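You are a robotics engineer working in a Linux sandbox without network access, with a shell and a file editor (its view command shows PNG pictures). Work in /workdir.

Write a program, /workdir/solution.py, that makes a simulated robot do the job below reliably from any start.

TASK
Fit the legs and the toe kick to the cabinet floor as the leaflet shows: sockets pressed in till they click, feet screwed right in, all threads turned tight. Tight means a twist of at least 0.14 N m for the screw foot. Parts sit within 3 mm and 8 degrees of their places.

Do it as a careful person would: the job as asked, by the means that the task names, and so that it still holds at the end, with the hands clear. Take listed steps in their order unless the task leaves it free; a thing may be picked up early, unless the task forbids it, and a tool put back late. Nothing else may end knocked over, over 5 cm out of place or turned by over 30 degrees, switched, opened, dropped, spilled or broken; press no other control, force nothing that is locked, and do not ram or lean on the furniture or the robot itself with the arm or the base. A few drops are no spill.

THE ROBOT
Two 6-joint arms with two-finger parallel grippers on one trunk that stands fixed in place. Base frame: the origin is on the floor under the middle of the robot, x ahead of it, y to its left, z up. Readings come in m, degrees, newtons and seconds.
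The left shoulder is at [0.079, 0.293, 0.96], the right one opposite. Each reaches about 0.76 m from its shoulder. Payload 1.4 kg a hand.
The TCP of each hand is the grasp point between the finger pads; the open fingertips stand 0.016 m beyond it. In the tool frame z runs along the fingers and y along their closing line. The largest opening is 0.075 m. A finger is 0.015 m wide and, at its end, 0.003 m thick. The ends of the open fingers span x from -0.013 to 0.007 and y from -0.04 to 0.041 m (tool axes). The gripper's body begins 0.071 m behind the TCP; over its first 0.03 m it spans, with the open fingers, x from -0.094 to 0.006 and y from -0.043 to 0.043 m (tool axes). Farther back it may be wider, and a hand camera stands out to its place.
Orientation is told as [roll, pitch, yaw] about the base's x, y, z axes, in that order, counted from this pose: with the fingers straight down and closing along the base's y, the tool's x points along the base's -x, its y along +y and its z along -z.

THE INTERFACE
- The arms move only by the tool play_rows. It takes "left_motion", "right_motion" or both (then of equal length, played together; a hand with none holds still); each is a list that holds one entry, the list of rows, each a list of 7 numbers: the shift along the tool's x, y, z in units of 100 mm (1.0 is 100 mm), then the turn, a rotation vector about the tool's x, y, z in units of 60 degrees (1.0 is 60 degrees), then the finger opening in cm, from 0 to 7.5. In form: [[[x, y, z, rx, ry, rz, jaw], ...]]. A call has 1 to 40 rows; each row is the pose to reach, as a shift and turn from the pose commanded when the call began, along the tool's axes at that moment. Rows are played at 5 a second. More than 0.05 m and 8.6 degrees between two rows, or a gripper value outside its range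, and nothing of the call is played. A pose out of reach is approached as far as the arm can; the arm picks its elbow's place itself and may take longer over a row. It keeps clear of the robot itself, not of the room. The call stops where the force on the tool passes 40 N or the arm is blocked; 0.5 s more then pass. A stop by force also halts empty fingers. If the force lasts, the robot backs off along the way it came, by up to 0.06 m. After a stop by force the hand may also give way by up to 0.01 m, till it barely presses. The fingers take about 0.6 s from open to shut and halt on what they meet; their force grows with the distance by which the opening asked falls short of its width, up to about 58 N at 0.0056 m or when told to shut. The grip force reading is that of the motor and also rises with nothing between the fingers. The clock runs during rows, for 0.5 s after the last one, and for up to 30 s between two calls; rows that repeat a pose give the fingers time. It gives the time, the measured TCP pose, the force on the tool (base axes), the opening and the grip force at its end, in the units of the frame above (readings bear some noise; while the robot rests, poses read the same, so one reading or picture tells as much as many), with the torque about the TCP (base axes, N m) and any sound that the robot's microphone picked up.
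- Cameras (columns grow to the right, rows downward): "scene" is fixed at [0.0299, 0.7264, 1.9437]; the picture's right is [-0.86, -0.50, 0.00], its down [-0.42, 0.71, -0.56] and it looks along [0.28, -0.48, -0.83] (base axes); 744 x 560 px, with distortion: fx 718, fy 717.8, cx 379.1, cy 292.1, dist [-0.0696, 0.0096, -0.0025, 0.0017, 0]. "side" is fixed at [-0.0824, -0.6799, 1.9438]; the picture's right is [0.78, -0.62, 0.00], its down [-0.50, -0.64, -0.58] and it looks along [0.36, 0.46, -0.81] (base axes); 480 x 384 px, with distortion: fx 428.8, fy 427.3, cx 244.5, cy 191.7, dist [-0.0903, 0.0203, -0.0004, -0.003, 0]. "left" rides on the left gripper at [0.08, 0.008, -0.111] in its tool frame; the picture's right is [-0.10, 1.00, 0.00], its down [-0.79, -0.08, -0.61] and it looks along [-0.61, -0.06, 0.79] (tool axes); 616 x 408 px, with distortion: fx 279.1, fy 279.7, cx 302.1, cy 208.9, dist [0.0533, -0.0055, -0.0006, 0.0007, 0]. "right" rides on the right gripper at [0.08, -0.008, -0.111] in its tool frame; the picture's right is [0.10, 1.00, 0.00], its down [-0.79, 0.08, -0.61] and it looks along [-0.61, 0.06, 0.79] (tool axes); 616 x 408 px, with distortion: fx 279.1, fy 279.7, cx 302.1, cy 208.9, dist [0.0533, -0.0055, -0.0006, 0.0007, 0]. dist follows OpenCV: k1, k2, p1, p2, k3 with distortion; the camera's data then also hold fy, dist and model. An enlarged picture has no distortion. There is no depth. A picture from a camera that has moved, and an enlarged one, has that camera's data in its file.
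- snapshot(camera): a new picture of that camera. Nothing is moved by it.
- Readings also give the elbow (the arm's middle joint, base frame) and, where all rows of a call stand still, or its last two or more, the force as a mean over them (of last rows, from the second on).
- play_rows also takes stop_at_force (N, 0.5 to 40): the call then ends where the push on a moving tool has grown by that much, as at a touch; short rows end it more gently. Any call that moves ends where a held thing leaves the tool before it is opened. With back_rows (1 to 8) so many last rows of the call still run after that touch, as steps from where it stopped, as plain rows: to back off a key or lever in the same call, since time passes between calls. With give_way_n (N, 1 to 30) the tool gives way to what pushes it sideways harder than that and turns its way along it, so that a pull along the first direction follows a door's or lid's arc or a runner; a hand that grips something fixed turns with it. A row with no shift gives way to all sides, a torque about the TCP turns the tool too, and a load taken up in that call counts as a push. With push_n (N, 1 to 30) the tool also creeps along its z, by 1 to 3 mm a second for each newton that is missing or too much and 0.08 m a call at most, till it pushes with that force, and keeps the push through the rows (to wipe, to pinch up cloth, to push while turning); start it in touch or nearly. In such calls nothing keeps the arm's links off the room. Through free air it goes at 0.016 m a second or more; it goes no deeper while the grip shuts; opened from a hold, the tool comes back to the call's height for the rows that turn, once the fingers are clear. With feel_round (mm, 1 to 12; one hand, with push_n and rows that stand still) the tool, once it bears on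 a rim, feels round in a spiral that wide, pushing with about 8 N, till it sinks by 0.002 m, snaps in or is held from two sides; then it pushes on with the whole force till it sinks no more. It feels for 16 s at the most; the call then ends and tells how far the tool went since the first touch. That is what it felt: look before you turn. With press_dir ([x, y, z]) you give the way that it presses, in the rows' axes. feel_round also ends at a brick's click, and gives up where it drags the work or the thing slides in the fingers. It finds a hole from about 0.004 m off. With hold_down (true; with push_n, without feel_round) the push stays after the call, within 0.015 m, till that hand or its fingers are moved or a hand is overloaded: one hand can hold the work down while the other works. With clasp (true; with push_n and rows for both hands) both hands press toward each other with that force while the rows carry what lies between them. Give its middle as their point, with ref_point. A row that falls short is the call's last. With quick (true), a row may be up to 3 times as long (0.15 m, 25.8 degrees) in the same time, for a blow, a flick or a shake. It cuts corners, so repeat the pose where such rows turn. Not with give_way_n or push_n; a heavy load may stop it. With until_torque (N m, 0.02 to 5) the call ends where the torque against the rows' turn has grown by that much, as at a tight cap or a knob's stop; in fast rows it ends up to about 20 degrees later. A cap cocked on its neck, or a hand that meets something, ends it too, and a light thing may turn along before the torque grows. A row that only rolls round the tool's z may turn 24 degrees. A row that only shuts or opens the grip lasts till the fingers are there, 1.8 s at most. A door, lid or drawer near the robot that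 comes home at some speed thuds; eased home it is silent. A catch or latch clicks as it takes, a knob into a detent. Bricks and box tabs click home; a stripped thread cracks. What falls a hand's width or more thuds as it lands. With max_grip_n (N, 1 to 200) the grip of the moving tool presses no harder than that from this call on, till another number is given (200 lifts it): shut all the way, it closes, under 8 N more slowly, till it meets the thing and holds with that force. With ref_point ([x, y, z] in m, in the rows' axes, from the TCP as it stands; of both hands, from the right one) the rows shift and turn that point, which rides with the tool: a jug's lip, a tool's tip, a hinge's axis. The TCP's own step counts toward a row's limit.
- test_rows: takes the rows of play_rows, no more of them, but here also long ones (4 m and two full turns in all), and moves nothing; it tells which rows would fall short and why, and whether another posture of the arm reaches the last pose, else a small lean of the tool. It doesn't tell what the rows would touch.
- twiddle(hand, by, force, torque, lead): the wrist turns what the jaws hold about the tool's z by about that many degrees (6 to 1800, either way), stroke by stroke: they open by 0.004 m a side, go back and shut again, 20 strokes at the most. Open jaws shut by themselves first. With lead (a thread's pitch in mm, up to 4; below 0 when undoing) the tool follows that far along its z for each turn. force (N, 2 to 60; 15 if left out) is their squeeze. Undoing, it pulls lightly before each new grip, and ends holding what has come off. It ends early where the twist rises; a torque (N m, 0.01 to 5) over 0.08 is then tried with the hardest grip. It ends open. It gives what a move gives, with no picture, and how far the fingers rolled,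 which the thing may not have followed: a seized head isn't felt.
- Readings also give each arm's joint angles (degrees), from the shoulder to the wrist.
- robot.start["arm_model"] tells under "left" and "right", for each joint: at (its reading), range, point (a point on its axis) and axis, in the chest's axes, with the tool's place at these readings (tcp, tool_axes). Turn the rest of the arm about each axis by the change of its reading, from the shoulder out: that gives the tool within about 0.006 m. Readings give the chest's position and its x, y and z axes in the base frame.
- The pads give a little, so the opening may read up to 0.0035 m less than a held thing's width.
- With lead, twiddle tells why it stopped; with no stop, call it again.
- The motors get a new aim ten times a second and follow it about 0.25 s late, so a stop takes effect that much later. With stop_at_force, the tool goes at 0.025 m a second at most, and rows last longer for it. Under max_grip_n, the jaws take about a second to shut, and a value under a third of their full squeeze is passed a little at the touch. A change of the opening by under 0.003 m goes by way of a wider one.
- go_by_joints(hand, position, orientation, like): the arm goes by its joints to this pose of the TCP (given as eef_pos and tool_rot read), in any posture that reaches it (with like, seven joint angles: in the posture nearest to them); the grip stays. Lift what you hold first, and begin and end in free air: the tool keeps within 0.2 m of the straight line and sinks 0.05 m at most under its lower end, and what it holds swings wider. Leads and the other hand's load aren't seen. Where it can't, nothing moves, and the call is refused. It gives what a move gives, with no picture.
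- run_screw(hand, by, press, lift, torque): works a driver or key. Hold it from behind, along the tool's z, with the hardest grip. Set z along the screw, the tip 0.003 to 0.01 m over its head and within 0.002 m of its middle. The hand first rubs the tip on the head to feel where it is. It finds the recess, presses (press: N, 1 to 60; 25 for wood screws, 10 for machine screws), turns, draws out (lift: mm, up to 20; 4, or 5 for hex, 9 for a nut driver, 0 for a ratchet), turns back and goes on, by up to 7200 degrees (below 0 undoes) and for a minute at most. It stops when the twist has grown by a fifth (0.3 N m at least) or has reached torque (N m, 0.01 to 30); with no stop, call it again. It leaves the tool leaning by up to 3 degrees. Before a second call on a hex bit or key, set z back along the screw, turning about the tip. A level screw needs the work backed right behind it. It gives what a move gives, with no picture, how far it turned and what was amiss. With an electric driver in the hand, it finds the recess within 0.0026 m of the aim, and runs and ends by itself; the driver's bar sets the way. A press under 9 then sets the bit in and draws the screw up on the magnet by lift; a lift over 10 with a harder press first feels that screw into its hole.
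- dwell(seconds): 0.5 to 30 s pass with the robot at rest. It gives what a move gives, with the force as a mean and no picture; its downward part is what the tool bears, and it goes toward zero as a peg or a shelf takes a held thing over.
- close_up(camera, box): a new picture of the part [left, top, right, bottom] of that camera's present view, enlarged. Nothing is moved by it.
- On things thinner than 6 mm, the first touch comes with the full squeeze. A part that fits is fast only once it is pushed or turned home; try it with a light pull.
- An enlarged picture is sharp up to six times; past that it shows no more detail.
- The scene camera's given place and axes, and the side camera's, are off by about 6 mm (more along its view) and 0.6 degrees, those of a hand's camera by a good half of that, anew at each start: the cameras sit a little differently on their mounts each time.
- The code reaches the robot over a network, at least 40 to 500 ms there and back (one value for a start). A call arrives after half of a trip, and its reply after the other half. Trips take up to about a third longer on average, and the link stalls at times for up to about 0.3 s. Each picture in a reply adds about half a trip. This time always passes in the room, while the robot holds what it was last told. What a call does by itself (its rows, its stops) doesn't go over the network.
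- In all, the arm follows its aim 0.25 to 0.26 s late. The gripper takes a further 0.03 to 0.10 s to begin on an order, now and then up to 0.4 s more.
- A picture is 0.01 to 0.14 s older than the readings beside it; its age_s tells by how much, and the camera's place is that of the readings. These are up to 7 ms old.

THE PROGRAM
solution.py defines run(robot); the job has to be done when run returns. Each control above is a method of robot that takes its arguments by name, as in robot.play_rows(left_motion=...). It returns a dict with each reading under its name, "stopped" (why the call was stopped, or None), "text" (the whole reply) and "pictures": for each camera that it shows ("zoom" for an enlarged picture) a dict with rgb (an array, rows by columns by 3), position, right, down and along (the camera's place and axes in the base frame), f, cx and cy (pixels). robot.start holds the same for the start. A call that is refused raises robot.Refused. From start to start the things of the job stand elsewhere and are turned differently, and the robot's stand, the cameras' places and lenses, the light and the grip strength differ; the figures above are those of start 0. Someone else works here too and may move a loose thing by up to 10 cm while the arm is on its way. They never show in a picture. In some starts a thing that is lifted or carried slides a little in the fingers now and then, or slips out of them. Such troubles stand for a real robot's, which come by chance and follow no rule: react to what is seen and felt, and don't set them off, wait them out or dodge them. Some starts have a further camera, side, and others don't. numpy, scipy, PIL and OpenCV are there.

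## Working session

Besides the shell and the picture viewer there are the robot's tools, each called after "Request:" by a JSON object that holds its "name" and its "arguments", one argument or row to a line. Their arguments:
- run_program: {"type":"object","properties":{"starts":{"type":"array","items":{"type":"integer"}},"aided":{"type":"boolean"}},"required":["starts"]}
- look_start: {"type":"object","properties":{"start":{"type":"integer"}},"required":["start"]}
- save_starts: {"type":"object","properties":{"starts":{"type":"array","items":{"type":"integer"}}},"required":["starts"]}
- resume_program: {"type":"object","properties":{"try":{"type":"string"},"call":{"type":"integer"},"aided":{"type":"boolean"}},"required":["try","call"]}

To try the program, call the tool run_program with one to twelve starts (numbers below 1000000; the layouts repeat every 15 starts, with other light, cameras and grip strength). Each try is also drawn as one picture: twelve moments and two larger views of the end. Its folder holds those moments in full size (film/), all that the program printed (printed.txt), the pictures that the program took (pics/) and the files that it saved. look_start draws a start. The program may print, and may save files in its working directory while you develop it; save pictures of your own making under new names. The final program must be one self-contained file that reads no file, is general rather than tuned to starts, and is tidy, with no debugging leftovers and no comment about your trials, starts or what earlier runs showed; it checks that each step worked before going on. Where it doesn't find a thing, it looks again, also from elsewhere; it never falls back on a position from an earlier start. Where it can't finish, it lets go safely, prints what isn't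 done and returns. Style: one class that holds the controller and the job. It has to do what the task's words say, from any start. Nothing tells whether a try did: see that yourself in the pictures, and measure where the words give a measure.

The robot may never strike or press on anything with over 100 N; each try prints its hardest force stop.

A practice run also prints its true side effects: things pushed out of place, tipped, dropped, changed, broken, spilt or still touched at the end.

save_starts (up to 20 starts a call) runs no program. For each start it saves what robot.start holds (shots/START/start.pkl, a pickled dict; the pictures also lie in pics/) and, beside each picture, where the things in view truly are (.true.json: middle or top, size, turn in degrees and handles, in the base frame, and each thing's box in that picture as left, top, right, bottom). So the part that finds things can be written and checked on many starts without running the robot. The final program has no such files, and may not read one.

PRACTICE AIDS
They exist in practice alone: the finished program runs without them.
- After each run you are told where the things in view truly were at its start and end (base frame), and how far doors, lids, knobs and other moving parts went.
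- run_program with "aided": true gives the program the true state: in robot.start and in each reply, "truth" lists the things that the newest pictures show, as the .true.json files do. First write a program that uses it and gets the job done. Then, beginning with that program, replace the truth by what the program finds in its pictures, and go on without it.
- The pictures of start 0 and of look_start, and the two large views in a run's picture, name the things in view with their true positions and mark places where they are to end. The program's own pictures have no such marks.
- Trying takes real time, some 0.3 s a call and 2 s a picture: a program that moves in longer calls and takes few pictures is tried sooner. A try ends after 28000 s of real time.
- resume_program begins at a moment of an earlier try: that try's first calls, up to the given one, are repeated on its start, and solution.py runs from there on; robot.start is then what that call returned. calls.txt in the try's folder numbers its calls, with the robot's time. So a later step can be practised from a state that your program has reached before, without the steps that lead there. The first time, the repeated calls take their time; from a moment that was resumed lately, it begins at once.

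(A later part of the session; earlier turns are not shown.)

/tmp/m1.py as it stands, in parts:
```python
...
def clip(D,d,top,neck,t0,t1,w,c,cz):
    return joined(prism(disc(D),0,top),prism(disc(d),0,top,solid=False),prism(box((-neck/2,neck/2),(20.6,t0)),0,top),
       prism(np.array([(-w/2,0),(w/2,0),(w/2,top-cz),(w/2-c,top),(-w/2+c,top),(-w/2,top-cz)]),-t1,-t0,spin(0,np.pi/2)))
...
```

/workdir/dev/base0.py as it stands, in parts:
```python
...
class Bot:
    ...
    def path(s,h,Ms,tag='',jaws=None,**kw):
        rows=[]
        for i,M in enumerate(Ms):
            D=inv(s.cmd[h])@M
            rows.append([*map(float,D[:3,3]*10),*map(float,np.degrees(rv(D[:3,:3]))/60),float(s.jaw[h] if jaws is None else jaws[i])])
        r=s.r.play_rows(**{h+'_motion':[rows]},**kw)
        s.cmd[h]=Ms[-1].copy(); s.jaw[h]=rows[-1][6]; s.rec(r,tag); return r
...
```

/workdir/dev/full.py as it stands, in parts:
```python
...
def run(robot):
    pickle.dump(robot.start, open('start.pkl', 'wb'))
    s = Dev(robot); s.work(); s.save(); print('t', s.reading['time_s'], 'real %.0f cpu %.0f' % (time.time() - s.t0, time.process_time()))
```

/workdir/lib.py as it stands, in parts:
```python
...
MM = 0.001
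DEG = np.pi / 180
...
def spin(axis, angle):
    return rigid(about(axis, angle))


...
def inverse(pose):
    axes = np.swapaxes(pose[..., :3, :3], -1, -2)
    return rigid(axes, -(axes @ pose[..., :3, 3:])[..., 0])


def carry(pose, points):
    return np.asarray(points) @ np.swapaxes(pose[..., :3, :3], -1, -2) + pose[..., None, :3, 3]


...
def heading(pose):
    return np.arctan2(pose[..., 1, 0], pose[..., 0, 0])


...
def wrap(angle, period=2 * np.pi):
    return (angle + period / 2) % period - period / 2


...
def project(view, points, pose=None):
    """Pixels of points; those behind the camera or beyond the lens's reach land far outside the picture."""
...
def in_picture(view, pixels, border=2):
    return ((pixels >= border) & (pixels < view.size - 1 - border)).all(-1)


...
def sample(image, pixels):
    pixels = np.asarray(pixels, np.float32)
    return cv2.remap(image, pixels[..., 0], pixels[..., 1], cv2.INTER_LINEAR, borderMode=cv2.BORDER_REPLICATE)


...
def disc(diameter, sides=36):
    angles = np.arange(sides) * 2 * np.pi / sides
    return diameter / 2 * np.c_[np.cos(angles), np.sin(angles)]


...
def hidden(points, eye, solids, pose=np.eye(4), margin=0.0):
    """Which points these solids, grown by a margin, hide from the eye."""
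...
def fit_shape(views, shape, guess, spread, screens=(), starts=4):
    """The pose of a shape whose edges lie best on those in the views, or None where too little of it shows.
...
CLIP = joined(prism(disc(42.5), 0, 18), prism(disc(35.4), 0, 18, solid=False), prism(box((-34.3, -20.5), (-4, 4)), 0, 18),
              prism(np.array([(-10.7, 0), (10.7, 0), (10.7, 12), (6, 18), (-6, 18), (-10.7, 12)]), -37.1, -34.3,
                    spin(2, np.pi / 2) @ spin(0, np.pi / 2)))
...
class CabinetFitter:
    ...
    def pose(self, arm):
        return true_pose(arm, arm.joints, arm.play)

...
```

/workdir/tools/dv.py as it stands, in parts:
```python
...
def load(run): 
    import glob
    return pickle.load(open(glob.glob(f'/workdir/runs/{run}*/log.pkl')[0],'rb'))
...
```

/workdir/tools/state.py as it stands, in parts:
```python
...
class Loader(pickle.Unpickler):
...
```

```bash
cd /workdir; cat > /tmp/tab2.py <<'EOF'
import sys; sys.path.insert(0,'/workdir/tools')
from state import *
FF=Loader(open('/workdir/shots/clipfits.pkl','rb')).load()
def V(f): return [SimpleNamespace(**{**d,'rgb':cv2.imdecode(d['jpg'],1),'blurs':{}}) for d in f.V]
TAB=np.array([*itertools.product((-33,-30,-27,-24),(0,),(4,9,14)),*itertools.product((-35.7,),(-7,-4,4,7),(3,7,11))])*MM
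RIM=np.c_[disc(39),np.full(36,17)]*MM
TURNS=wrap(np.arange(0,360,5)*DEG)
def tab_marks(view,pose,screens):
    eye=view.pose[:3,3]
    points=carry(pose,np.vstack([RIM,carry(spin(2,TURNS),TAB).reshape(-1,3)]))
    pixels=project(view,points)
    seen=in_picture(view,pixels)
    for screen,screen_pose in (*view.screens,*screens):
        seen&=~hidden(points,eye,screen.solids,screen_pose,0.7*MM)
    seen[len(RIM):]&=~hidden(2*points[len(RIM):]-eye,eye,CLIP.solids[:1],pose,1*MM)
    colours=sample(cv2.blur(view.rgb,(3,3)),pixels[None])[0]+6.0
    redness=np.log(colours[:,0]/colours[:,1])
    rim=redness[:len(RIM)][seen[:len(RIM)]]
    return rim,redness[len(RIM):].reshape(len(TURNS),-1),seen[len(RIM):].reshape(len(TURNS),-1)
if __name__=='__main__':
  for i,f in enumerate(FF):
    row=[]; tot=0
    for v in V(f):
        rim,red,seen=tab_marks(v,f.fit.pose,f.screens)
        if len(rim)<4: row.append('norim'); continue
        ref=np.percentile(rim,70)
        s=(np.clip((red/ref-0.72)/0.12,-1,1)*seen).mean(1); tot=tot+s
        row.append('ref %.2f tab %.2f seen %.2f others %.2f'%(ref,np.median(red[0][seen[0]]) if seen[0].any() else 0,seen[0].mean(),np.percentile(red[10:-10][seen[10:-10]],80) if seen[10:-10].any() else 0))
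    if np.ndim(tot)==0: print(i,f.run,f.n,'none'); continue
    b=(tot-0.02*np.abs(TURNS)).argmax()
    if tot[b]-tot[0]>0.1 or len(sys.argv)>1 and i%int(sys.argv[1])==0: print(i,f.run,f.n,f.who[0],'%.2f'%f.fit.score,'now %.2f best %.2f at %d'%(tot[0],tot[b],round(TURNS[b]/DEG)),row)
EOF
export OMP_NUM_THREADS=1 OPENBLAS_NUM_THREADS=1; timeout 500 python3 /tmp/tab2.py 25 | cut -c1-200
```

```text
0 019_start45 59 refit 0.87 now 0.61 best 0.71 at -5 ['ref 0.73 tab 0.67 seen 0.75 others 0.17']
5 019_start45 64 regard_load 0.88 now 0.34 best 0.53 at -5 ['ref 0.97 tab 0.84 seen 0.92 others 0.15']
6 019_start45 65 regard_load 0.85 now 0.45 best 0.56 at -5 ['ref 0.88 tab 0.72 seen 0.92 others 0.04']
10 019_start45 72 refit 0.83 now 0.58 best 0.71 at -10 ['ref 0.77 tab 1.12 seen 0.58 others 0.17']
11 019_start45 73 regard_load 0.89 now 0.33 best 0.75 at -10 ['ref 0.89 tab 1.02 seen 0.33 others 1.00']
12 019_start45 74 regard_load 0.90 now 0.33 best 0.75 at -10 ['ref 0.72 tab 1.04 seen 0.33 others 0.07']
13 019_start45 76 regard_load 0.86 now 0.33 best 0.75 at -10 ['ref 0.82 tab 0.97 seen 0.33 others 1.03']
16 019_start45 148 see_tabs 0.78 now 0.40 best 0.60 at 5 ['ref 0.91 tab 0.00 seen 0.00 others -0.02', 'ref 0.95 tab 0.80 seen 0.58 others -0.07']
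21 019_start46 65 leave_on_leg 0.87 now 0.09 best 0.27 at 5 ['ref 0.77 tab 0.79 seen 0.46 others -0.02']
24 019_start48 52 regard_load 0.85 now 0.87 best 1.00 at -10 ['ref 0.72 tab 0.92 seen 0.88 others 0.14']
25 019_start48 53 regard_load 0.85 now 0.54 best 0.87 at -10 ['ref 0.84 tab 0.74 seen 0.88 others 0.13']
26 019_start48 55 regard_load 0.86 now -0.62 best 0.00 at -75 ['ref 0.99 tab 0.59 seen 0.88 others -0.06']
27 019_start48 56 leave_on_leg 0.82 now -0.33 best 0.10 at -10 ['ref 1.00 tab 0.60 seen 0.92 others -0.06']
32 019_start48 62 leave_on_leg 0.87 now 0.33 best 0.58 at 5 ['ref 0.87 tab 1.22 seen 0.33 others -0.09']
34 019_start48 136 see_tabs 0.85 now 0.89 best 1.04 at -5 ['ref 0.90 tab 0.99 seen 0.75 others -0.05', 'ref 0.89 tab 0.89 seen 0.25 others -0.03']
37 019_start49 54 regard_load 0.83 now -0.13 best 0.34 at -5 ['ref 0.95 tab 0.68 seen 0.92 others -0.07']
38 019_start49 56 regard_load 0.86 now -0.18 best 0.24 at -5 ['ref 0.95 tab 0.69 seen 0.96 others -0.10']
39 019_start49 57 leave_on_leg 0.87 now 0.44 best 0.57 at -5 ['ref 0.92 tab 0.80 seen 1.00 others -0.06']
42 019_start49 62 regard_load 0.88 now 0.42 best 0.75 at -10 ['ref 0.84 tab 0.78 seen 0.42 others 0.15']
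43 019_start49 63 regard_load 0.88 now 0.42 best 0.75 at -10 ['ref 0.62 tab 0.90 seen 0.42 others 0.16']
44 019_start49 65 regard_load 0.86 now 0.46 best 0.75 at -10 ['ref 0.82 tab 0.80 seen 0.46 others 0.02']
45 019_start49 66 leave_on_leg 0.80 now 0.08 best 0.23 at -10 ['ref 0.90 tab 0.69 seen 0.17 others 0.10']
47 019_start49 137 see_tabs 0.86 now 0.92 best 1.04 at 10 ['ref 0.82 tab 0.84 seen 0.92 others -0.04', 'ref 0.83 tab 0.00 seen 0.00 others -0.08']
50 019_start51 65 regard_load 0.86 now 0.28 best 0.31 at -5 ['ref 1.23 tab 1.24 seen 0.46 others 0.00']
57 019_start51 74 leave_on_leg 0.85 now 0.25 best 0.37 at 5 ['ref 1.01 tab 1.24 seen 0.25 others 0.00']
59 019_start51 146 see_tabs 0.79 now 0.22 best 0.45 at 5 ['ref 1.19 tab 0.55 seen 1.00 others 0.00', 'ref 0.95 tab 0.91 seen 1.00 others 0.00']
65 019_start53 48 regard_load 0.84 now -0.29 best 0.00 at -70 ['ref 1.10 tab 0.72 seen 0.92 others -0.07']
66 019_start53 49 regard_load 0.84 now -0.30 best 0.20 at -10 ['ref 1.08 tab 0.66 seen 0.92 others -0.05']
67 019_start53 51 regard_load 0.88 now -0.24 best 0.17 at -10 ['ref 1.11 tab 0.67 seen 0.92 others -0.08']
68 019_start53 52 leave_on_leg 0.91 now 0.27 best 0.57 at -5 ['ref 1.02 tab 0.86 seen 1.00 others -0.04']
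69 019_start53 62 refit 0.86 now 0.04 best 0.21 at 5 ['ref 0.75 tab 1.32 seen 0.04 others 0.20']
75 019_start53 70 regard_load 0.84 now 0.29 best 0.42 at -5 ['ref 0.88 tab 0.65 seen 0.83 others -0.11']
76 019_start53 71 regard_load 0.86 now -0.74 best 0.00 at 115 ['ref 1.00 tab 0.60 seen 0.83 others -0.09']
77 019_start53 73 regard_load 0.82 now -0.17 best 0.00 at 115 ['ref 1.09 tab 0.59 seen 0.17 others -0.09']
78 019_start53 74 leave_on_leg 0.86 now -0.22 best 0.08 at -5 ['ref 1.08 tab 0.69 seen 0.92 others -0.08']
79 019_start53 148 see_tabs 0.79 now 0.79 best 1.01 at -5 ['ref 1.07 tab 0.77 seen 0.67 others -0.05', 'ref 0.81 tab 1.00 seen 1.00 others -0.09']
83 019_start54 54 regard_load 0.86 now -0.11 best 0.00 at -110 ['ref 1.03 tab 0.73 seen 0.83 others -0.01']
84 019_start54 56 regard_load 0.81 now -0.46 best 0.00 at -110 ['ref 1.08 tab 0.70 seen 0.83 others -0.01']
85 019_start54 57 leave_on_leg 0.85 now 0.09 best 0.20 at -5 ['ref 0.91 tab 0.72 seen 0.92 others 0.00']
100 019_start54 89 regard_load 0.69 now 0.00 best 0.00 at 0 ['ref 0.29 tab 0.00 seen 0.00 others 0.02']
102 019_start54 153 see_tabs 0.74 now 0.58 best 0.82 at -5 ['ref 0.90 tab 1.24 seen 0.38 others -0.03', 'ref 1.07 tab 0.90 seen 0.29 others 0.03']
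103 019_start54 154 see_tabs 0.80 now 0.23 best 0.36 at -5 ['ref 0.90 tab 0.92 seen 0.58 others -0.04', 'ref 0.96 tab 0.69 seen 0.33 others 0.03']
105 019_start55 54 regard_load 0.80 now -0.41 best 0.00 at -70 ['ref 1.22 tab 0.78 seen 0.96 others 0.25']
106 019_start55 55 regard_load 0.78 now -0.15 best 0.33 at -10 ['ref 1.11 tab 0.73 seen 0.96 others -0.04']
107 019_start55 57 regard_load 0.85 now -0.05 best 0.32 at -5 ['ref 1.06 tab 0.75 seen 0.96 others -0.06']
108 019_start55 58 leave_on_leg 0.85 now 0.29 best 0.62 at -5 ['ref 1.02 tab 0.93 seen 1.00 others -0.03']
113 019_start55 64 leave_on_leg 0.76 now 0.28 best 0.40 at -5 ['ref 1.08 tab 0.79 seen 0.83 others -0.04']
114 019_start55 137 see_tabs 0.84 now -0.16 best 0.26 at -5 ['ref 0.98 tab 1.37 seen 0.33 others 0.00', 'ref 1.05 tab 0.63 seen 1.00 others -0.06']
115 019_start55 138 see_tabs 0.79 now 0.59 best 0.74 at 5 ['ref 0.99 tab 1.08 seen 0.75 others 0.02', 'ref 0.94 tab 0.60 seen 1.00 others -0.05']
116 019_start56 43 refit 0.87 now 0.48 best 0.61 at 5 ['ref 0.72 tab 0.82 seen 0.58 others 0.24']
123 019_start57 50 regard_load 0.87 now 0.79 best 0.91 at 15 ['ref 0.42 tab 0.81 seen 0.79 others 0.10']
124 019_start57 52 regard_load 0.86 now -0.28 best 0.00 at 85 ['ref 1.17 tab 0.77 seen 0.79 others 0.00']
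125 019_start57 53 leave_on_leg 0.76 now 0.04 best 0.08 at -5 ['ref 0.85 tab 0.64 seen 0.29 others 0.00']
127 019_start57 55 regard_load 0.86 now 0.62 best 0.77 at 20 ['ref 0.90 tab 0.73 seen 0.75 others 0.72']
128 019_start57 56 regard_load 0.85 now 0.75 best 0.88 at 5 ['ref 0.68 tab 0.82 seen 0.75 others 0.18']
132 019_start57 138 see_tabs 0.85 now 0.15 best 0.36 at 5 ['ref 0.80 tab 0.96 seen 0.21 others -0.05', 'ref 0.81 tab 0.65 seen 0.58 others -0.01']
142 019_start58 68 refit 0.83 now 0.50 best 0.62 at -5 ['ref 0.85 tab 1.14 seen 0.50 others 0.26']
145 019_start58 71 refit 0.87 now 0.39 best 0.59 at -5 ['ref 0.67 tab 0.76 seen 0.46 others 0.14']
147 019_start58 73 regard_load 0.86 now -0.18 best 0.00 at 90 ['ref 1.08 tab 0.68 seen 0.83 others 0.16']
148 019_start58 74 regard_load 0.83 now -0.49 best 0.00 at 90 ['ref 1.05 tab 0.67 seen 0.88 others 0.20']
149 019_start58 76 regard_load 0.84 now -0.04 best 0.22 at -5 ['ref 0.79 tab 0.52 seen 0.88 others -0.04']
150 019_start58 77 leave_on_leg 0.86 now 0.29 best 0.55 at -5 ['ref 0.79 tab 0.71 seen 0.92 others -0.04']
163 019_start59 134 see_tabs 0.85 now 1.07 best 1.30 at -5 ['ref 0.85 tab 0.70 seen 1.00 others -0.03', 'ref 0.77 tab 0.77 seen 1.00 others 0.18']
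164 019_start59 135 see_tabs 0.85 now 1.12 best 1.33 at -5 ['ref 0.79 tab 0.68 seen 1.00 others -0.04', 'ref 0.70 tab 0.76 seen 0.88 others -0.06']
166 021_start52 53 regard_load 0.83 now 0.82 best 0.96 at -15 ['ref 0.81 tab 0.95 seen 0.88 others 0.17']
167 021_start52 54 regard_load 0.87 now 0.55 best 0.78 at -10 ['ref 0.92 tab 0.79 seen 0.88 others 0.19']
168 021_start52 56 regard_load 0.87 now 0.24 best 0.54 at -15 ['ref 0.99 tab 0.76 seen 0.88 others -0.04']
169 021_start52 57 leave_on_leg 0.86 now -0.02 best 0.25 at -10 ['ref 0.93 tab 0.64 seen 0.92 others -0.04']
170 021_start52 58 refit 0.66 now -0.84 best 1.00 at 155 ['ref 0.70 tab 0.26 seen 0.88 others 1.04']
172 021_start52 62 regard_load 0.91 now 0.25 best 0.37 at 5 ['ref 0.97 tab 0.73 seen 0.92 others 0.21']
173 021_start52 63 regard_load 0.84 now -0.51 best 0.00 at 85 ['ref 1.02 tab 0.66 seen 0.92 others 0.16']
175 021_start52 66 leave_on_leg 0.89 now 0.21 best 0.40 at -5 ['ref 0.81 tab 0.65 seen 0.92 others -0.05']
179 021_start60 59 regard_load 0.89 now -0.01 best 0.10 at 5 ['ref 0.91 tab 0.67 seen 0.17 others 0.21']
183 021_start60 63 regard_load 0.86 now -0.16 best 0.17 at -5 ['ref 0.90 tab 0.53 seen 0.88 others 0.20']
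184 021_start60 64 regard_load 0.88 now 0.44 best 0.66 at -5 ['ref 0.86 tab 0.67 seen 0.88 others 0.06']
185 021_start60 66 regard_load 0.86 now -0.06 best 0.25 at -5 ['ref 0.91 tab 0.63 seen 0.92 others -0.02']
186 021_start60 67 leave_on_leg 0.88 now 0.21 best 0.43 at -5 ['ref 0.81 tab 0.65 seen 0.92 others -0.05']
188 021_start60 71 refit 0.84 now 0.58 best 0.79 at -10 ['ref 0.75 tab 1.11 seen 0.58 others 0.23']
189 021_start60 72 regard_load 0.96 now 0.25 best 0.75 at -10 ['ref 0.96 tab 1.14 seen 0.25 others 1.08']
190 021_start60 73 regard_load 0.89 now 0.25 best 0.75 at -10 ['ref 0.80 tab 0.83 seen 0.25 others 0.00']
191 021_start60 75 regard_load 0.92 now 0.25 best 0.75 at -10 ['ref 0.82 tab 0.84 seen 0.25 others 0.86']
192 021_start60 76 leave_on_leg 0.78 now -0.04 best 0.08 at -10 ['ref 0.81 tab 0.49 seen 0.04 others 0.20']
195 021_start61 56 regard_load 0.78 now -1.00 best 0.00 at -90 ['ref 1.20 tab 0.57 seen 1.00 others 0.00']
196 021_start61 58 regard_load 0.78 now -1.00 best 0.00 at -90 ['ref 1.15 tab 0.58 seen 1.00 others 0.00']
197 021_start61 60 regard_load 0.82 now -0.61 best 0.00 at -90 ['ref 1.18 tab 0.77 seen 1.00 others -0.02']
200 021_start61 63 regard_load 0.83 now -0.20 best 0.00 at -95 ['ref 1.05 tab 0.57 seen 0.83 others -0.01']
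201 021_start61 64 regard_load 0.86 now -0.72 best 0.00 at -95 ['ref 1.02 tab 0.57 seen 0.83 others -0.00']
202 021_start61 66 regard_load 0.81 now -0.81 best 0.00 at -95 ['ref 1.11 tab 0.53 seen 0.83 others 0.00']
203 021_start61 67 leave_on_leg 0.86 now -0.21 best 0.00 at -135 ['ref 0.99 tab 0.68 seen 0.92 others 0.00']
211 021_start61 177 see_tabs 0.84 now 0.70 best 0.88 at -5 ['ref 1.02 tab 1.15 seen 0.38 others -0.01', 'ref 0.95 tab 1.44 seen 0.33 others 0.04']
214 021_start64 55 regard_load 0.87 now 0.72 best 0.90 at 5 ['ref 0.89 tab 0.83 seen 0.92 others 0.28']
215 021_start64 56 regard_load 0.82 now -0.34 best 0.00 at -65 ['ref 0.98 tab 0.65 seen 0.92 others 0.01']
216 021_start64 58 regard_load 0.86 now -0.37 best 0.02 at -10 ['ref 1.04 tab 0.60 seen 0.92 others -0.01']
217 021_start64 59 regard_load 0.87 now -0.32 best 0.08 at -10 ['ref 1.03 tab 0.60 seen 0.92 others 0.00']
218 021_start64 60 regard_load 0.86 now -0.28 best 0.14 at -10 ['ref 1.00 tab 0.61 seen 0.92 others 0.00']
219 021_start64 61 leave_on_leg 0.87 now 0.31 best 0.56 at -5 ['ref 0.89 tab 0.75 seen 1.00 others 0.02']
221 021_start64 65 refit 0.81 now 0.62 best 0.75 at -5 ['ref 0.69 tab 0.96 seen 0.62 others 0.28']
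222 021_start64 66 regard_load 0.77 now 0.58 best 0.75 at -5 ['ref 0.90 tab 0.88 seen 0.58 others 0.26']
223 021_start64 67 regard_load 0.81 now 0.62 best 0.88 at -10 ['ref 0.73 tab 0.89 seen 0.62 others 0.25']
224 021_start64 69 regard_load 0.87 now 0.62 best 0.88 at -10 ['ref 0.84 tab 0.84 seen 0.62 others 0.61']
225 021_start64 70 leave_on_leg 0.84 now 0.30 best 0.40 at -10 ['ref 0.87 tab 0.74 seen 0.62 others 0.23']
227 021_start64 145 see_tabs 0.79 now 0.19 best 0.61 at -5 ['ref 0.80 tab 0.89 seen 1.00 others -0.01', 'ref 0.76 tab 0.00 seen 0.00 others -0.02']
229 021_start65 52 regard_load 0.88 now 0.01 best 0.24 at -5 ['ref 0.99 tab 0.74 seen 0.92 others 0.15']
231 021_start65 55 regard_load 0.85 now 0.31 best 0.45 at -5 ['ref 0.85 tab 0.73 seen 0.92 others -0.07']
236 021_start65 61 regard_load 0.89 now 0.80 best 0.96 at -15 ['ref 0.85 tab 0.79 seen 0.88 others -0.04']
237 021_start65 62 leave_on_leg 0.87 now -0.30 best 0.00 at -115 ['ref 0.97 tab 0.63 seen 0.88 others 0.14']
239 021_start65 145 see_tabs 0.80 now 0.50 best 0.74 at -5 ['ref 0.93 tab 0.96 seen 1.00 others -0.04', 'ref 0.86 tab 0.00 seen 0.00 others -0.09']
243 021_start68 58 refit 0.90 now 0.12 best 0.29 at 25 ['ref 0.78 tab 0.96 seen 0.12 others -0.06']
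244 021_start68 59 refit 0.86 now -0.34 best -0.07 at 5 ['ref 1.06 tab 0.63 seen 1.00 others -0.06']
245 021_start68 60 regard_load 0.83 now -0.38 best 0.00 at -70 ['ref 1.14 tab 0.72 seen 1.00 others -0.08']
246 021_start68 61 regard_load 0.83 now -0.22 best 0.29 at -10 ['ref 1.15 tab 0.70 seen 1.00 others -0.06']
247 021_start68 63 regard_load 0.87 now -0.05 best 0.34 at -5 ['ref 1.21 tab 0.84 seen 1.00 others -0.11']
248 021_start68 64 leave_on_leg 0.88 now 0.18 best 0.52 at -5 ['ref 1.22 tab 1.01 seen 1.00 others -0.06']
250 021_start68 83 refit 0.87 now 0.04 best 0.04 at 0 ['ref 0.81 tab 0.70 seen 0.04 others 0.28']
259 021_start68 94 refit 0.90 now 0.26 best 0.37 at -5 ['ref 0.82 tab 0.63 seen 0.88 others -0.12']
260 021_start68 95 regard_load 0.87 now -0.07 best 0.11 at -5 ['ref 0.86 tab 0.62 seen 0.92 others -0.13']
261 021_start68 96 regard_load 0.84 now -0.87 best 0.00 at 110 ['ref 1.11 tab 0.44 seen 0.92 others -0.12']
262 021_start68 98 regard_load 0.83 now -0.87 best 0.00 at 110 ['ref 1.08 tab 0.43 seen 0.92 others -0.12']
263 021_start68 99 leave_on_leg 0.87 now -0.90 best 0.00 at 145 ['ref 1.18 tab 0.50 seen 0.96 others -0.12']
265 021_start68 176 see_tabs 0.77 now 0.69 best 0.97 at 5 ['ref 0.62 tab 0.53 seen 0.83 others -0.03', 'ref 0.83 tab 1.06 seen 0.38 others -0.05']
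266 021_start69 59 refit 0.15 now 0.83 best 1.00 at 90 ['ref 0.17 tab 0.18 seen 0.83 others 0.17']
267 021_start69 60 refit 0.17 now 0.83 best 1.00 at -50 ['ref 0.17 tab 0.18 seen 0.83 others 0.17']
270 021_start69 65 regard_load 0.85 now -0.47 best 0.00 at 100 ['ref 0.89 tab 0.59 seen 0.83 others 0.13']
271 021_start69 67 regard_load 0.78 now -0.66 best 0.00 at 100 ['ref 0.87 tab 0.54 seen 0.83 others -0.05']
272 021_start69 68 leave_on_leg 0.83 now -0.55 best 0.00 at 145 ['ref 0.68 tab 0.44 seen 0.92 others -0.04']
273 021_start69 78 refit 0.87 now 0.79 best 0.92 at 15 ['ref 0.60 tab 0.96 seen 0.79 others 0.22']
275 021_start69 82 regard_load 0.92 now 0.00 best 0.04 at 5 ['ref 0.83 tab 0.00 seen 0.00 others 0.14']
282 021_start69 90 leave_on_leg 0.86 now 0.10 best 0.37 at -5 ['ref 1.05 tab 0.87 seen 0.92 others 0.01']
283 021_start69 154 see_tabs 0.76 now 1.29 best 1.55 at -5 ['ref 0.79 tab 0.93 seen 1.00 others -0.04', 'ref 0.89 tab 0.81 seen 1.00 others 0.05']
284 021_start69 155 see_tabs 0.76 now 1.05 best 1.30 at -5 ['ref 0.80 tab 0.92 seen 1.00 others -0.05', 'ref 0.81 tab 0.75 seen 1.00 others 0.01']
287 021_start71 53 regard_load 0.89 now 0.82 best 1.00 at -5 ['ref 0.76 tab 0.70 seen 1.00 others -0.03']
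288 021_start71 55 regard_load 0.81 now 0.06 best 0.24 at -5 ['ref 1.00 tab 0.74 seen 1.00 others -0.03']
289 021_start71 56 leave_on_leg 0.84 now -0.01 best 0.25 at -5 ['ref 1.00 tab 0.72 seen 1.00 others -0.04']
297 021_start71 76 leave_on_leg 0.82 now 0.11 best 0.33 at -5 ['ref 1.18 tab 1.07 seen 0.50 others -0.04']
300 021_start72 74 regard_load 0.89 now 0.79 best 0.88 at 5 ['ref 0.47 tab 0.76 seen 0.79 others 0.08']
301 021_start72 76 regard_load 0.89 now -0.13 best -0.01 at -5 ['ref 1.07 tab 0.73 seen 0.79 others 0.05']
302 021_start72 77 leave_on_leg 0.81 now 0.18 best 0.31 at -5 ['ref 0.84 tab 0.63 seen 0.62 others 0.00']
304 021_start72 79 regard_load 0.89 now 0.62 best 0.72 at 10 ['ref 0.85 tab 0.70 seen 0.75 others 0.69']
305 021_start72 80 regard_load 0.88 now 0.68 best 0.78 at 5 ['ref 0.88 tab 0.75 seen 0.75 others 0.15']
307 021_start72 84 regard_load 0.91 now -0.24 best 0.00 at -25 ['ref 0.92 tab 0.62 seen 0.75 others 0.61']
310 021_start72 87 regard_load 0.86 now 0.28 best 0.47 at -5 ['ref 0.83 tab 0.74 seen 0.92 others 0.15']
312 021_start72 90 regard_load 0.84 now -0.29 best 0.04 at -5 ['ref 1.12 tab 0.72 seen 0.92 others -0.02']
313 021_start72 91 leave_on_leg 0.89 now 0.17 best 0.50 at -5 ['ref 0.76 tab 0.56 seen 0.92 others -0.02']
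314 021_start72 171 see_tabs 0.80 now 0.24 best 0.48 at -5 ['ref 0.73 tab 0.64 seen 0.92 others -0.04', 'ref 0.88 tab 0.58 seen 1.00 others -0.02']
315 021_start72 172 see_tabs 0.82 now -0.10 best 0.08 at -5 ['ref 0.79 tab 0.65 seen 0.96 others -0.05', 'ref 0.81 tab 0.52 seen 1.00 others -0.03']
321 022_start60 60 regard_load 0.86 now -0.16 best 0.17 at -5 ['ref 0.89 tab 0.53 seen 0.88 others 0.20']
322 022_start60 61 regard_load 0.87 now 0.59 best 0.73 at -5 ['ref 0.85 tab 0.70 seen 0.88 others 0.06']
323 022_start60 63 regard_load 0.87 now 0.53 best 0.71 at -5 ['ref 0.86 tab 0.70 seen 0.88 others 0.07']
324 022_start60 65 regard_load 0.82 now -0.10 best 0.25 at -5 ['ref 0.90 tab 0.56 seen 0.88 others -0.05']
325 022_start60 66 leave_on_leg 0.88 now 0.15 best 0.41 at -5 ['ref 0.80 tab 0.65 seen 0.92 others -0.05']
327 022_start60 70 refit 0.86 now 0.54 best 0.79 at -10 ['ref 0.73 tab 1.13 seen 0.54 others 0.23']
328 022_start60 71 regard_load 0.92 now 0.25 best 0.75 at -10 ['ref 0.97 tab 1.08 seen 0.25 others 1.08']
329 022_start60 72 regard_load 0.90 now 0.25 best 0.75 at -10 ['ref 0.77 tab 0.83 seen 0.25 others 0.14']
330 022_start60 74 regard_load 0.89 now 0.25 best 0.75 at -10 ['ref 0.76 tab 0.84 seen 0.25 others 0.84']
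332 022_start60 152 see_tabs 0.83 now 0.48 best 0.64 at -5 ['ref 0.92 tab 0.63 seen 1.00 others -0.01', 'ref 0.82 tab 0.80 seen 0.79 others 0.03']
333 022_start60 153 see_tabs 0.81 now 0.01 best 0.28 at 10 ['ref 0.90 tab 0.58 seen 1.00 others -0.01', 'ref 0.83 tab 1.34 seen 0.25 others -0.05']
335 022_start63 60 regard_load 0.85 now 0.88 best 1.00 at -10 ['ref 0.71 tab 1.03 seen 0.88 others 0.20']
336 022_start63 61 regard_load 0.84 now 0.59 best 0.84 at -10 ['ref 0.97 tab 0.85 seen 0.88 others 0.14']
337 022_start63 63 regard_load 0.85 now -0.53 best 0.00 at -75 ['ref 1.12 tab 0.68 seen 0.88 others 0.01']
338 022_start63 64 leave_on_leg 0.85 now -0.13 best 0.20 at -10 ['ref 1.09 tab 0.75 seen 0.92 others 0.01']
339 022_start63 65 refit 0.87 now 0.58 best 0.71 at 5 ['ref 0.87 tab 1.04 seen 0.58 others 0.27']
343 022_start63 70 leave_on_leg 0.86 now 0.38 best 0.59 at 5 ['ref 0.96 tab 1.36 seen 0.38 others -0.01']
345 022_start63 141 see_tabs 0.80 now 0.68 best 0.86 at -5 ['ref 0.98 tab 1.03 seen 1.00 others 0.00', 'ref 0.96 tab 0.00 seen 0.00 others -0.04']
350 022_start66 74 leave_on_leg 0.92 now 0.25 best 0.25 at 0 ['ref 0.92 tab 1.29 seen 0.25 others 0.01']
351 022_start66 75 refit 0.78 now -0.25 best 0.29 at 40 ['ref 0.77 tab 0.25 seen 0.25 others 0.32']
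354 022_start66 78 refit 0.76 now -0.17 best 0.21 at 40 ['ref 0.70 tab 0.01 seen 0.17 others 0.03']
355 022_start66 79 refit 0.63 now -0.92 best 0.85 at 35 ['ref 0.74 tab 0.01 seen 0.92 others -0.01']
356 022_start66 80 regard_load 0.57 now -0.88 best 0.57 at 35 ['ref 0.93 tab -0.03 seen 0.88 others -0.03']
357 022_start66 81 regard_load 0.57 now -0.88 best 0.63 at 35 ['ref 0.93 tab -0.03 seen 0.88 others -0.03']
358 022_start66 82 regard_load 0.63 now -0.88 best 0.28 at 30 ['ref 1.01 tab -0.11 seen 0.88 others -0.02']
359 022_start66 83 regard_load 0.62 now -0.88 best 0.30 at 30 ['ref 1.01 tab -0.10 seen 0.88 others -0.02']
360 022_start66 85 regard_load 0.52 now -0.88 best 0.84 at 35 ['ref 0.96 tab -0.08 seen 0.88 others -0.01']
361 022_start66 86 regard_load 0.52 now -0.90 best 0.54 at 30 ['ref 0.95 tab -0.06 seen 0.92 others -0.01']
362 022_start66 87 regard_load 0.55 now -0.92 best 0.53 at 30 ['ref 0.96 tab -0.05 seen 0.92 others -0.01']
363 022_start66 88 regard_load 0.50 now -0.88 best 0.88 at 30 ['ref 0.95 tab -0.07 seen 0.88 others -0.01']
364 022_start66 89 leave_on_leg 0.58 now -0.87 best 0.88 at 30 ['ref 0.96 tab -0.04 seen 0.92 others -0.01']
365 022_start66 90 refit 0.57 now -0.92 best 0.15 at 30 ['ref 1.00 tab -0.07 seen 0.92 others -0.01']
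366 022_start66 91 refit 0.53 now -0.75 best 0.09 at 20 ['ref 1.04 tab -0.06 seen 0.92 others -0.01']
367 022_start66 92 regard_load 0.63 now -0.79 best 0.00 at 115 ['ref 1.01 tab -0.13 seen 0.79 others 0.21']
368 022_start66 93 regard_load 0.63 now -0.75 best 0.00 at 115 ['ref 1.02 tab -0.14 seen 0.75 others 0.21']
369 022_start66 94 regard_load 0.65 now -0.75 best 0.06 at 25 ['ref 1.00 tab -0.12 seen 0.75 others 0.22']
370 022_start66 95 regard_load 0.64 now -0.75 best 0.12 at 30 ['ref 1.02 tab -0.11 seen 0.75 others 0.22']
371 022_start66 97 regard_load 0.53 now -0.79 best 0.10 at 25 ['ref 1.01 tab -0.11 seen 0.79 others -0.02']
372 022_start66 98 regard_load 0.55 now -0.83 best 0.11 at 30 ['ref 1.00 tab -0.10 seen 0.83 others -0.02']
373 022_start66 99 leave_on_leg 0.55 now -0.92 best 0.01 at 35 ['ref 0.99 tab -0.07 seen 0.92 others -0.01']
374 022_start66 169 see_tabs 0.66 now -1.09 best 0.16 at 30 ['ref 1.03 tab -0.01 seen 1.00 others -0.02', 'ref 0.89 tab -0.03 seen 0.12 others -0.01']
375 022_start66 170 see_tabs 0.73 now -0.18 best -0.07 at -5 ['ref 0.98 tab 0.51 seen 1.00 others 0.00', 'ref 0.90 tab 1.02 seen 0.71 others 0.00']
377 022_start67 57 regard_load 0.85 now 0.88 best 0.99 at -10 ['ref 0.93 tab 0.91 seen 0.88 others 0.20']
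378 022_start67 58 regard_load 0.86 now 0.32 best 0.66 at -10 ['ref 0.93 tab 0.76 seen 0.88 others 0.11']
379 022_start67 60 regard_load 0.85 now -0.54 best 0.00 at -75 ['ref 1.15 tab 0.72 seen 0.88 others -0.06']
380 022_start67 61 leave_on_leg 0.84 now -0.46 best 0.03 at -10 ['ref 1.07 tab 0.65 seen 0.92 others -0.06']
382 022_start67 63 regard_load 0.91 now -0.54 best 0.00 at -25 ['ref 1.05 tab 0.65 seen 0.75 others 0.65']
383 022_start67 64 regard_load 0.85 now 0.75 best 0.97 at 20 ['ref 0.88 tab 1.03 seen 0.75 others 0.93']
384 022_start67 66 regard_load 0.89 now 0.68 best 0.82 at 10 ['ref 0.99 tab 0.92 seen 0.75 others 0.83']
386 022_start67 137 see_tabs 0.82 now 0.80 best 0.97 at -5 ['ref 1.09 tab 0.80 seen 1.00 others -0.08', 'ref 0.99 tab 1.18 seen 0.75 others -0.04']
388 022_start67 147 see_tabs 0.82 now 0.72 best 0.88 at -5 ['ref 1.14 tab 0.80 seen 1.00 others -0.08', 'ref 0.98 tab 1.15 seen 0.71 others -0.04']
392 022_start70 49 regard_load 0.87 now -0.48 best 0.00 at -95 ['ref 1.03 tab 0.67 seen 0.83 others -0.03']
393 022_start70 51 regard_load 0.87 now -0.55 best 0.00 at -95 ['ref 1.04 tab 0.67 seen 0.83 others -0.03']
394 022_start70 53 regard_load 0.88 now -0.83 best 0.00 at -95 ['ref 1.08 tab 0.55 seen 0.83 others -0.02']
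400 022_start70 60 leave_on_leg 0.85 now 0.57 best 0.63 at -5 ['ref 0.97 tab 0.78 seen 0.83 others -0.02']
402 022_start70 133 see_tabs 0.77 now 0.07 best 0.19 at 5 ['ref 0.95 tab 0.58 seen 1.00 others 0.00', 'ref 0.92 tab 0.82 seen 0.75 others 0.02']
410 022_start73 55 regard_load 0.88 now -0.21 best 0.00 at -5 ['ref 1.15 tab -0.31 seen 0.21 others -0.07']
411 022_start73 56 leave_on_leg 0.90 now 0.23 best 0.43 at 5 ['ref 0.92 tab 1.23 seen 0.29 others -0.06']
412 022_start73 66 refit 0.85 now 0.49 best 0.62 at -5 ['ref 0.81 tab 1.18 seen 0.50 others 0.22']
415 022_start73 69 refit 0.87 now 0.42 best 0.58 at -5 ['ref 0.52 tab 1.01 seen 0.46 others 0.07']
417 022_start73 71 regard_load 0.83 now -0.14 best 0.00 at 85 ['ref 1.04 tab 0.65 seen 0.88 others 0.09']
419 022_start73 74 regard_load 0.84 now -0.04 best 0.23 at -5 ['ref 0.80 tab 0.36 seen 0.88 others -0.08']
420 022_start73 75 leave_on_leg 0.89 now 0.27 best 0.51 at -5 ['ref 0.77 tab 0.72 seen 0.92 others -0.08']
421 022_start73 135 see_tabs 0.86 now 0.73 best 0.95 at -5 ['ref 0.93 tab 1.03 seen 1.00 others -0.05', 'ref 0.94 tab 0.00 seen 0.00 others -0.04']
425 022_start79 50 regard_load 0.82 now -0.37 best 0.00 at -65 ['ref 0.96 tab 0.61 seen 0.96 others -0.02']
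426 022_start79 52 regard_load 0.84 now -0.46 best 0.00 at -65 ['ref 0.99 tab 0.62 seen 0.96 others -0.01']
431 022_start79 58 regard_load 0.84 now -0.36 best -0.01 at -5 ['ref 0.96 tab 0.61 seen 0.96 others -0.02']
432 022_start79 60 regard_load 0.86 now -0.12 best 0.26 at -5 ['ref 0.99 tab 0.68 seen 1.00 others -0.04']
433 022_start79 61 leave_on_leg 0.88 now 0.21 best 0.57 at -5 ['ref 0.92 tab 0.79 seen 1.00 others -0.01']
435 022_start79 65 refit 0.83 now 0.62 best 0.75 at -5 ['ref 0.74 tab 0.92 seen 0.71 others 0.28']
436 022_start79 68 refit 0.84 now 0.67 best 0.78 at -5 ['ref 0.74 tab 0.91 seen 0.75 others 0.28']
437 022_start79 69 regard_load 0.85 now 0.51 best 0.73 at -10 ['ref 1.00 tab 0.82 seen 0.62 others 0.80']
438 022_start79 70 regard_load 0.90 now 0.62 best 0.79 at -10 ['ref 0.65 tab 0.80 seen 0.62 others 0.18']
439 022_start79 72 regard_load 0.87 now 0.62 best 0.79 at -10 ['ref 0.80 tab 0.76 seen 0.62 others 0.14']
440 022_start79 73 leave_on_leg 0.78 now 0.00 best 0.11 at -10 ['ref 0.82 tab 0.00 seen 0.00 others 0.19']
441 022_start79 143 see_tabs 0.85 now 1.39 best 1.57 at -5 ['ref 0.85 tab 0.69 seen 1.00 others 0.21', 'ref 0.79 tab 0.89 seen 1.00 others -0.04']
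442 022_start79 144 see_tabs 0.84 now 1.29 best 1.43 at -5 ['ref 0.93 tab 0.75 seen 1.00 others -0.01', 'ref 0.68 tab 0.90 seen 1.00 others 0.14']
448 022_start83 49 regard_load 0.85 now -0.31 best 0.00 at -70 ['ref 1.03 tab 0.66 seen 0.92 others -0.07']
449 022_start83 50 regard_load 0.85 now -0.31 best 0.23 at -10 ['ref 1.02 tab 0.61 seen 0.92 others -0.05']
450 022_start83 52 regard_load 0.85 now -0.28 best 0.19 at -10 ['ref 1.20 tab 0.69 seen 0.92 others -0.07']
451 022_start83 53 leave_on_leg 0.91 now 0.08 best 0.49 at -5 ['ref 1.12 tab 0.90 seen 1.00 others -0.05']
453 022_start83 66 refit 0.86 now 0.29 best 0.42 at 5 ['ref 0.79 tab 1.34 seen 0.29 others 0.20']
459 022_start83 72 regard_load 0.87 now -0.53 best 0.00 at 115 ['ref 1.07 tab 0.71 seen 0.83 others -0.05']
461 022_start83 75 leave_on_leg 0.85 now -0.19 best -0.01 at -5 ['ref 1.10 tab 0.68 seen 0.92 others -0.05']
462 022_start83 154 see_tabs 0.81 now 0.70 best 0.97 at -5 ['ref 0.92 tab 0.83 seen 0.92 others 0.01', 'ref 0.86 tab 1.32 seen 0.25 others -0.04']
464 022_start84 48 refit 0.11 now 0.83 best 1.00 at 45 ['ref 0.19 tab 0.21 seen 0.83 others 0.19']
465 022_start84 49 refit 0.20 now 0.83 best 1.00 at 55 ['ref 0.18 tab 0.18 seen 0.83 others 0.20']
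466 022_start84 52 refit 0.65 now -0.92 best 1.00 at 105 ['ref 0.81 tab 0.21 seen 0.92 others 0.29']
467 022_start84 53 refit 0.67 now -0.88 best 0.92 at 105 ['ref 0.78 tab 0.19 seen 0.88 others 0.27']
468 022_start84 54 regard_load 0.61 now -0.83 best 0.03 at 130 ['ref 0.94 tab 0.20 seen 0.83 others 0.20']
469 022_start84 55 regard_load 0.62 now -0.83 best 0.03 at 130 ['ref 0.94 tab 0.20 seen 0.83 others 0.21']
470 022_start84 56 regard_load 0.67 now -0.79 best 0.01 at 130 ['ref 1.02 tab -0.15 seen 0.79 others -0.04']
471 022_start84 57 regard_load 0.67 now -0.79 best 0.01 at 130 ['ref 1.01 tab -0.15 seen 0.79 others -0.04']
472 022_start84 59 regard_load 0.58 now -0.79 best 0.00 at -105 ['ref 1.16 tab -0.12 seen 0.79 others -0.04']
473 022_start84 60 regard_load 0.58 now -0.79 best 0.00 at -105 ['ref 1.17 tab -0.09 seen 0.79 others -0.04']
474 022_start84 61 leave_on_leg 0.64 now -0.92 best 0.75 at 125 ['ref 0.96 tab -0.07 seen 0.92 others 0.00']
475 022_start84 71 refit 0.85 now 0.79 best 0.85 at 10 ['ref 0.84 tab 1.16 seen 0.79 others 0.27']
477 022_start84 77 refit 0.87 now 0.33 best 0.62 at 5 ['ref 0.91 tab 0.72 seen 0.58 others 0.34']
481 022_start84 82 leave_on_leg 0.88 now 0.31 best 0.50 at 5 ['ref 0.95 tab 1.43 seen 0.33 others -0.03']
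482 022_start84 146 see_tabs 0.80 now -0.25 best -0.10 at -10 ['ref 1.05 tab 1.00 seen 0.38 others -0.03', 'ref 1.18 tab 0.56 seen 0.83 others -0.01']
483 022_start84 147 see_tabs 0.64 now -1.08 best 0.25 at 120 ['ref 0.91 tab -0.15 seen 0.33 others -0.03', 'ref 0.94 tab -0.03 seen 0.75 others 0.52']
485 022_start84 161 see_tabs 0.77 now 0.00 best 0.23 at 120 ['ref 0.90 tab 0.00 seen 0.00 others -0.03', 'ref 0.98 tab 0.00 seen 0.00 others 0.55']
487 022_start84 177 see_tabs 0.77 now 0.00 best 0.31 at 120 ['ref 0.91 tab 0.00 seen 0.00 others -0.03', 'ref 0.94 tab 0.00 seen 0.00 others 0.56']
490 022_start86 45 regard_load 0.87 now -0.90 best 0.00 at 90 ['ref 1.13 tab 0.61 seen 1.00 others -0.03']
491 022_start86 47 regard_load 0.84 now -0.17 best 0.00 at 90 ['ref 0.96 tab 0.67 seen 1.00 others -0.02']
492 022_start86 48 leave_on_leg 0.82 now 0.06 best 0.25 at -5 ['ref 0.91 tab 0.66 seen 1.00 others -0.03']
500 022_start86 68 regard_load 0.73 now 0.00 best 0.00 at 0 ['ref 1.18 tab 0.00 seen 0.00 others -0.03']
507 022_start87 57 regard_load 0.89 now -0.46 best 0.00 at 85 ['ref 1.08 tab 0.68 seen 0.79 others -0.05']
511 022_start87 61 regard_load 0.91 now 0.62 best 0.73 at 15 ['ref 0.84 tab 0.69 seen 0.75 others 0.68']
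512 022_start87 62 regard_load 0.83 now 0.75 best 0.88 at 5 ['ref 0.50 tab 0.72 seen 0.75 others 0.03']
513 022_start87 64 regard_load 0.84 now 0.75 best 0.88 at 5 ['ref 0.56 tab 0.71 seen 0.75 others 0.03']
517 022_start87 69 regard_load 0.84 now 0.28 best 0.42 at -5 ['ref 0.95 tab 0.85 seen 0.92 others 0.16']
518 022_start87 70 regard_load 0.86 now 0.56 best 0.69 at -5 ['ref 0.75 tab 0.66 seen 0.92 others -0.01']
519 022_start87 72 regard_load 0.84 now 0.37 best 0.50 at -5 ['ref 0.83 tab 0.71 seen 0.92 others -0.01']
522 022_start87 150 see_tabs 0.82 now 0.15 best 0.32 at -5 ['ref 0.81 tab 0.86 seen 0.42 others -0.02', 'ref 0.84 tab 0.53 seen 1.00 others -0.03']
```

```bash
cd /workdir; cat > /tmp/tab3.py <<'EOF'
import sys; sys.path.insert(0,'/tmp')
from tab2 import *
for i,f in enumerate(FF):
    tot=np.zeros(len(TURNS)); VV=V(f)
    for v in VV:
        rim,red,seen=tab_marks(v,f.fit.pose,f.screens)
        tot+=(np.clip((red-0.42)/0.1,-1,1)*seen).mean(1)
    near=np.abs(TURNS)<12*DEG
    b=(tot-0.02*np.abs(TURNS)).argmax()
    gain=tot[b]-tot[near].max()
    if gain>0.1 and f.fit.score>0.4:
        g=lib.fit_shape(VV,CLIP,f.fit.pose@spin(2,TURNS[b]),np.r_[[0.7*MM]*3,0.5*DEG,0.5*DEG,7*DEG],f.screens,3)
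        print(f.run[4:],f.n,f.who[0][:6],'%.2f'%f.fit.score,'now %.2f gain %.2f at %d'%(tot[0],gain,round(TURNS[b]/DEG)),'-> %.2f turn %d'%(g.score,heading(inverse(f.fit.pose)@g.pose)/DEG))
EOF
export OMP_NUM_THREADS=1 OPENBLAS_NUM_THREADS=1; timeout 500 python3 /tmp/tab3.py | cut -c1-120 | head -70
```

```text
start52 58 refit 0.66 now -0.72 gain 1.59 at 155 -> 0.87 turn 162
start65 61 regard 0.89 now 0.88 gain 0.12 at -15 -> 0.90 turn 0
start66 75 refit 0.78 now -0.25 gain 0.46 at 40 -> 0.87 turn 34
start66 78 refit 0.76 now -0.17 gain 0.33 at 40 -> 0.84 turn 34
start66 79 refit 0.63 now -0.92 gain 1.37 at 35 -> 0.85 turn 31
start66 80 regard 0.57 now -0.88 gain 1.42 at 35 -> 0.82 turn 31
start66 81 regard 0.57 now -0.88 gain 1.42 at 35 -> 0.82 turn 31
start66 82 regard 0.63 now -0.88 gain 1.42 at 35 -> 0.83 turn 31
start66 83 regard 0.62 now -0.88 gain 1.42 at 35 -> 0.83 turn 30
start66 85 regard 0.52 now -0.88 gain 1.42 at 35 -> 0.76 turn 31
start66 86 regard 0.52 now -0.83 gain 1.33 at 35 -> 0.72 turn 30
start66 87 regard 0.55 now -0.84 gain 1.33 at 35 -> 0.72 turn 30
start66 88 regard 0.50 now -0.88 gain 1.37 at 30 -> 0.76 turn 30
start66 89 leave_ 0.58 now -0.75 gain 1.46 at 25 -> 0.79 turn 27
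start66 90 refit 0.57 now -0.92 gain 1.22 at 35 -> 0.85 turn 30
start66 91 refit 0.53 now -0.43 gain 0.69 at 20 -> 0.79 turn 22
start66 92 regard 0.63 now -0.79 gain 1.01 at 30 -> 0.83 turn 31
start66 93 regard 0.63 now -0.75 gain 1.01 at 30 -> 0.83 turn 31
start66 94 regard 0.65 now -0.75 gain 1.12 at 30 -> 0.84 turn 32
start66 95 regard 0.64 now -0.75 gain 1.18 at 30 -> 0.83 turn 33
start66 97 regard 0.53 now -0.79 gain 1.16 at 35 -> 0.78 turn 32
start66 98 regard 0.55 now -0.83 gain 1.26 at 35 -> 0.71 turn 33
start66 99 leave_ 0.55 now -0.92 gain 1.46 at 30 -> 0.83 turn 35
start66 169 see_ta 0.66 now -1.04 gain 1.25 at 30 -> 0.82 turn 33
start67 64 regard 0.85 now 0.75 gain 0.12 at 20 -> 0.77 turn 5
start84 52 refit 0.65 now -0.92 gain 1.92 at 105 -> 0.88 turn 112
start84 53 refit 0.67 now -0.88 gain 1.79 at 105 -> 0.89 turn 108
start84 54 regard 0.61 now -0.83 gain 0.88 at 130 -> 0.84 turn 124
start84 55 regard 0.62 now -0.83 gain 0.88 at 130 -> 0.84 turn 125
start84 56 regard 0.67 now -0.79 gain 0.83 at 130 -> 0.85 turn 125
start84 57 regard 0.67 now -0.79 gain 0.83 at 130 -> 0.85 turn 125
start84 59 regard 0.58 now -0.79 gain 0.83 at 130 -> 0.73 turn 128
start84 60 regard 0.58 now -0.79 gain 0.83 at 130 -> 0.75 turn 130
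start84 61 leave_ 0.64 now -0.92 gain 1.83 at 120 -> 0.85 turn 121
start84 147 see_ta 0.64 now -1.08 gain 2.00 at 125 -> 0.80 turn 125
start84 161 see_ta 0.77 now 0.00 gain 0.92 at 125 -> 0.83 turn 124
start84 177 see_ta 0.77 now 0.00 gain 0.92 at 125 -> 0.83 turn 124
```

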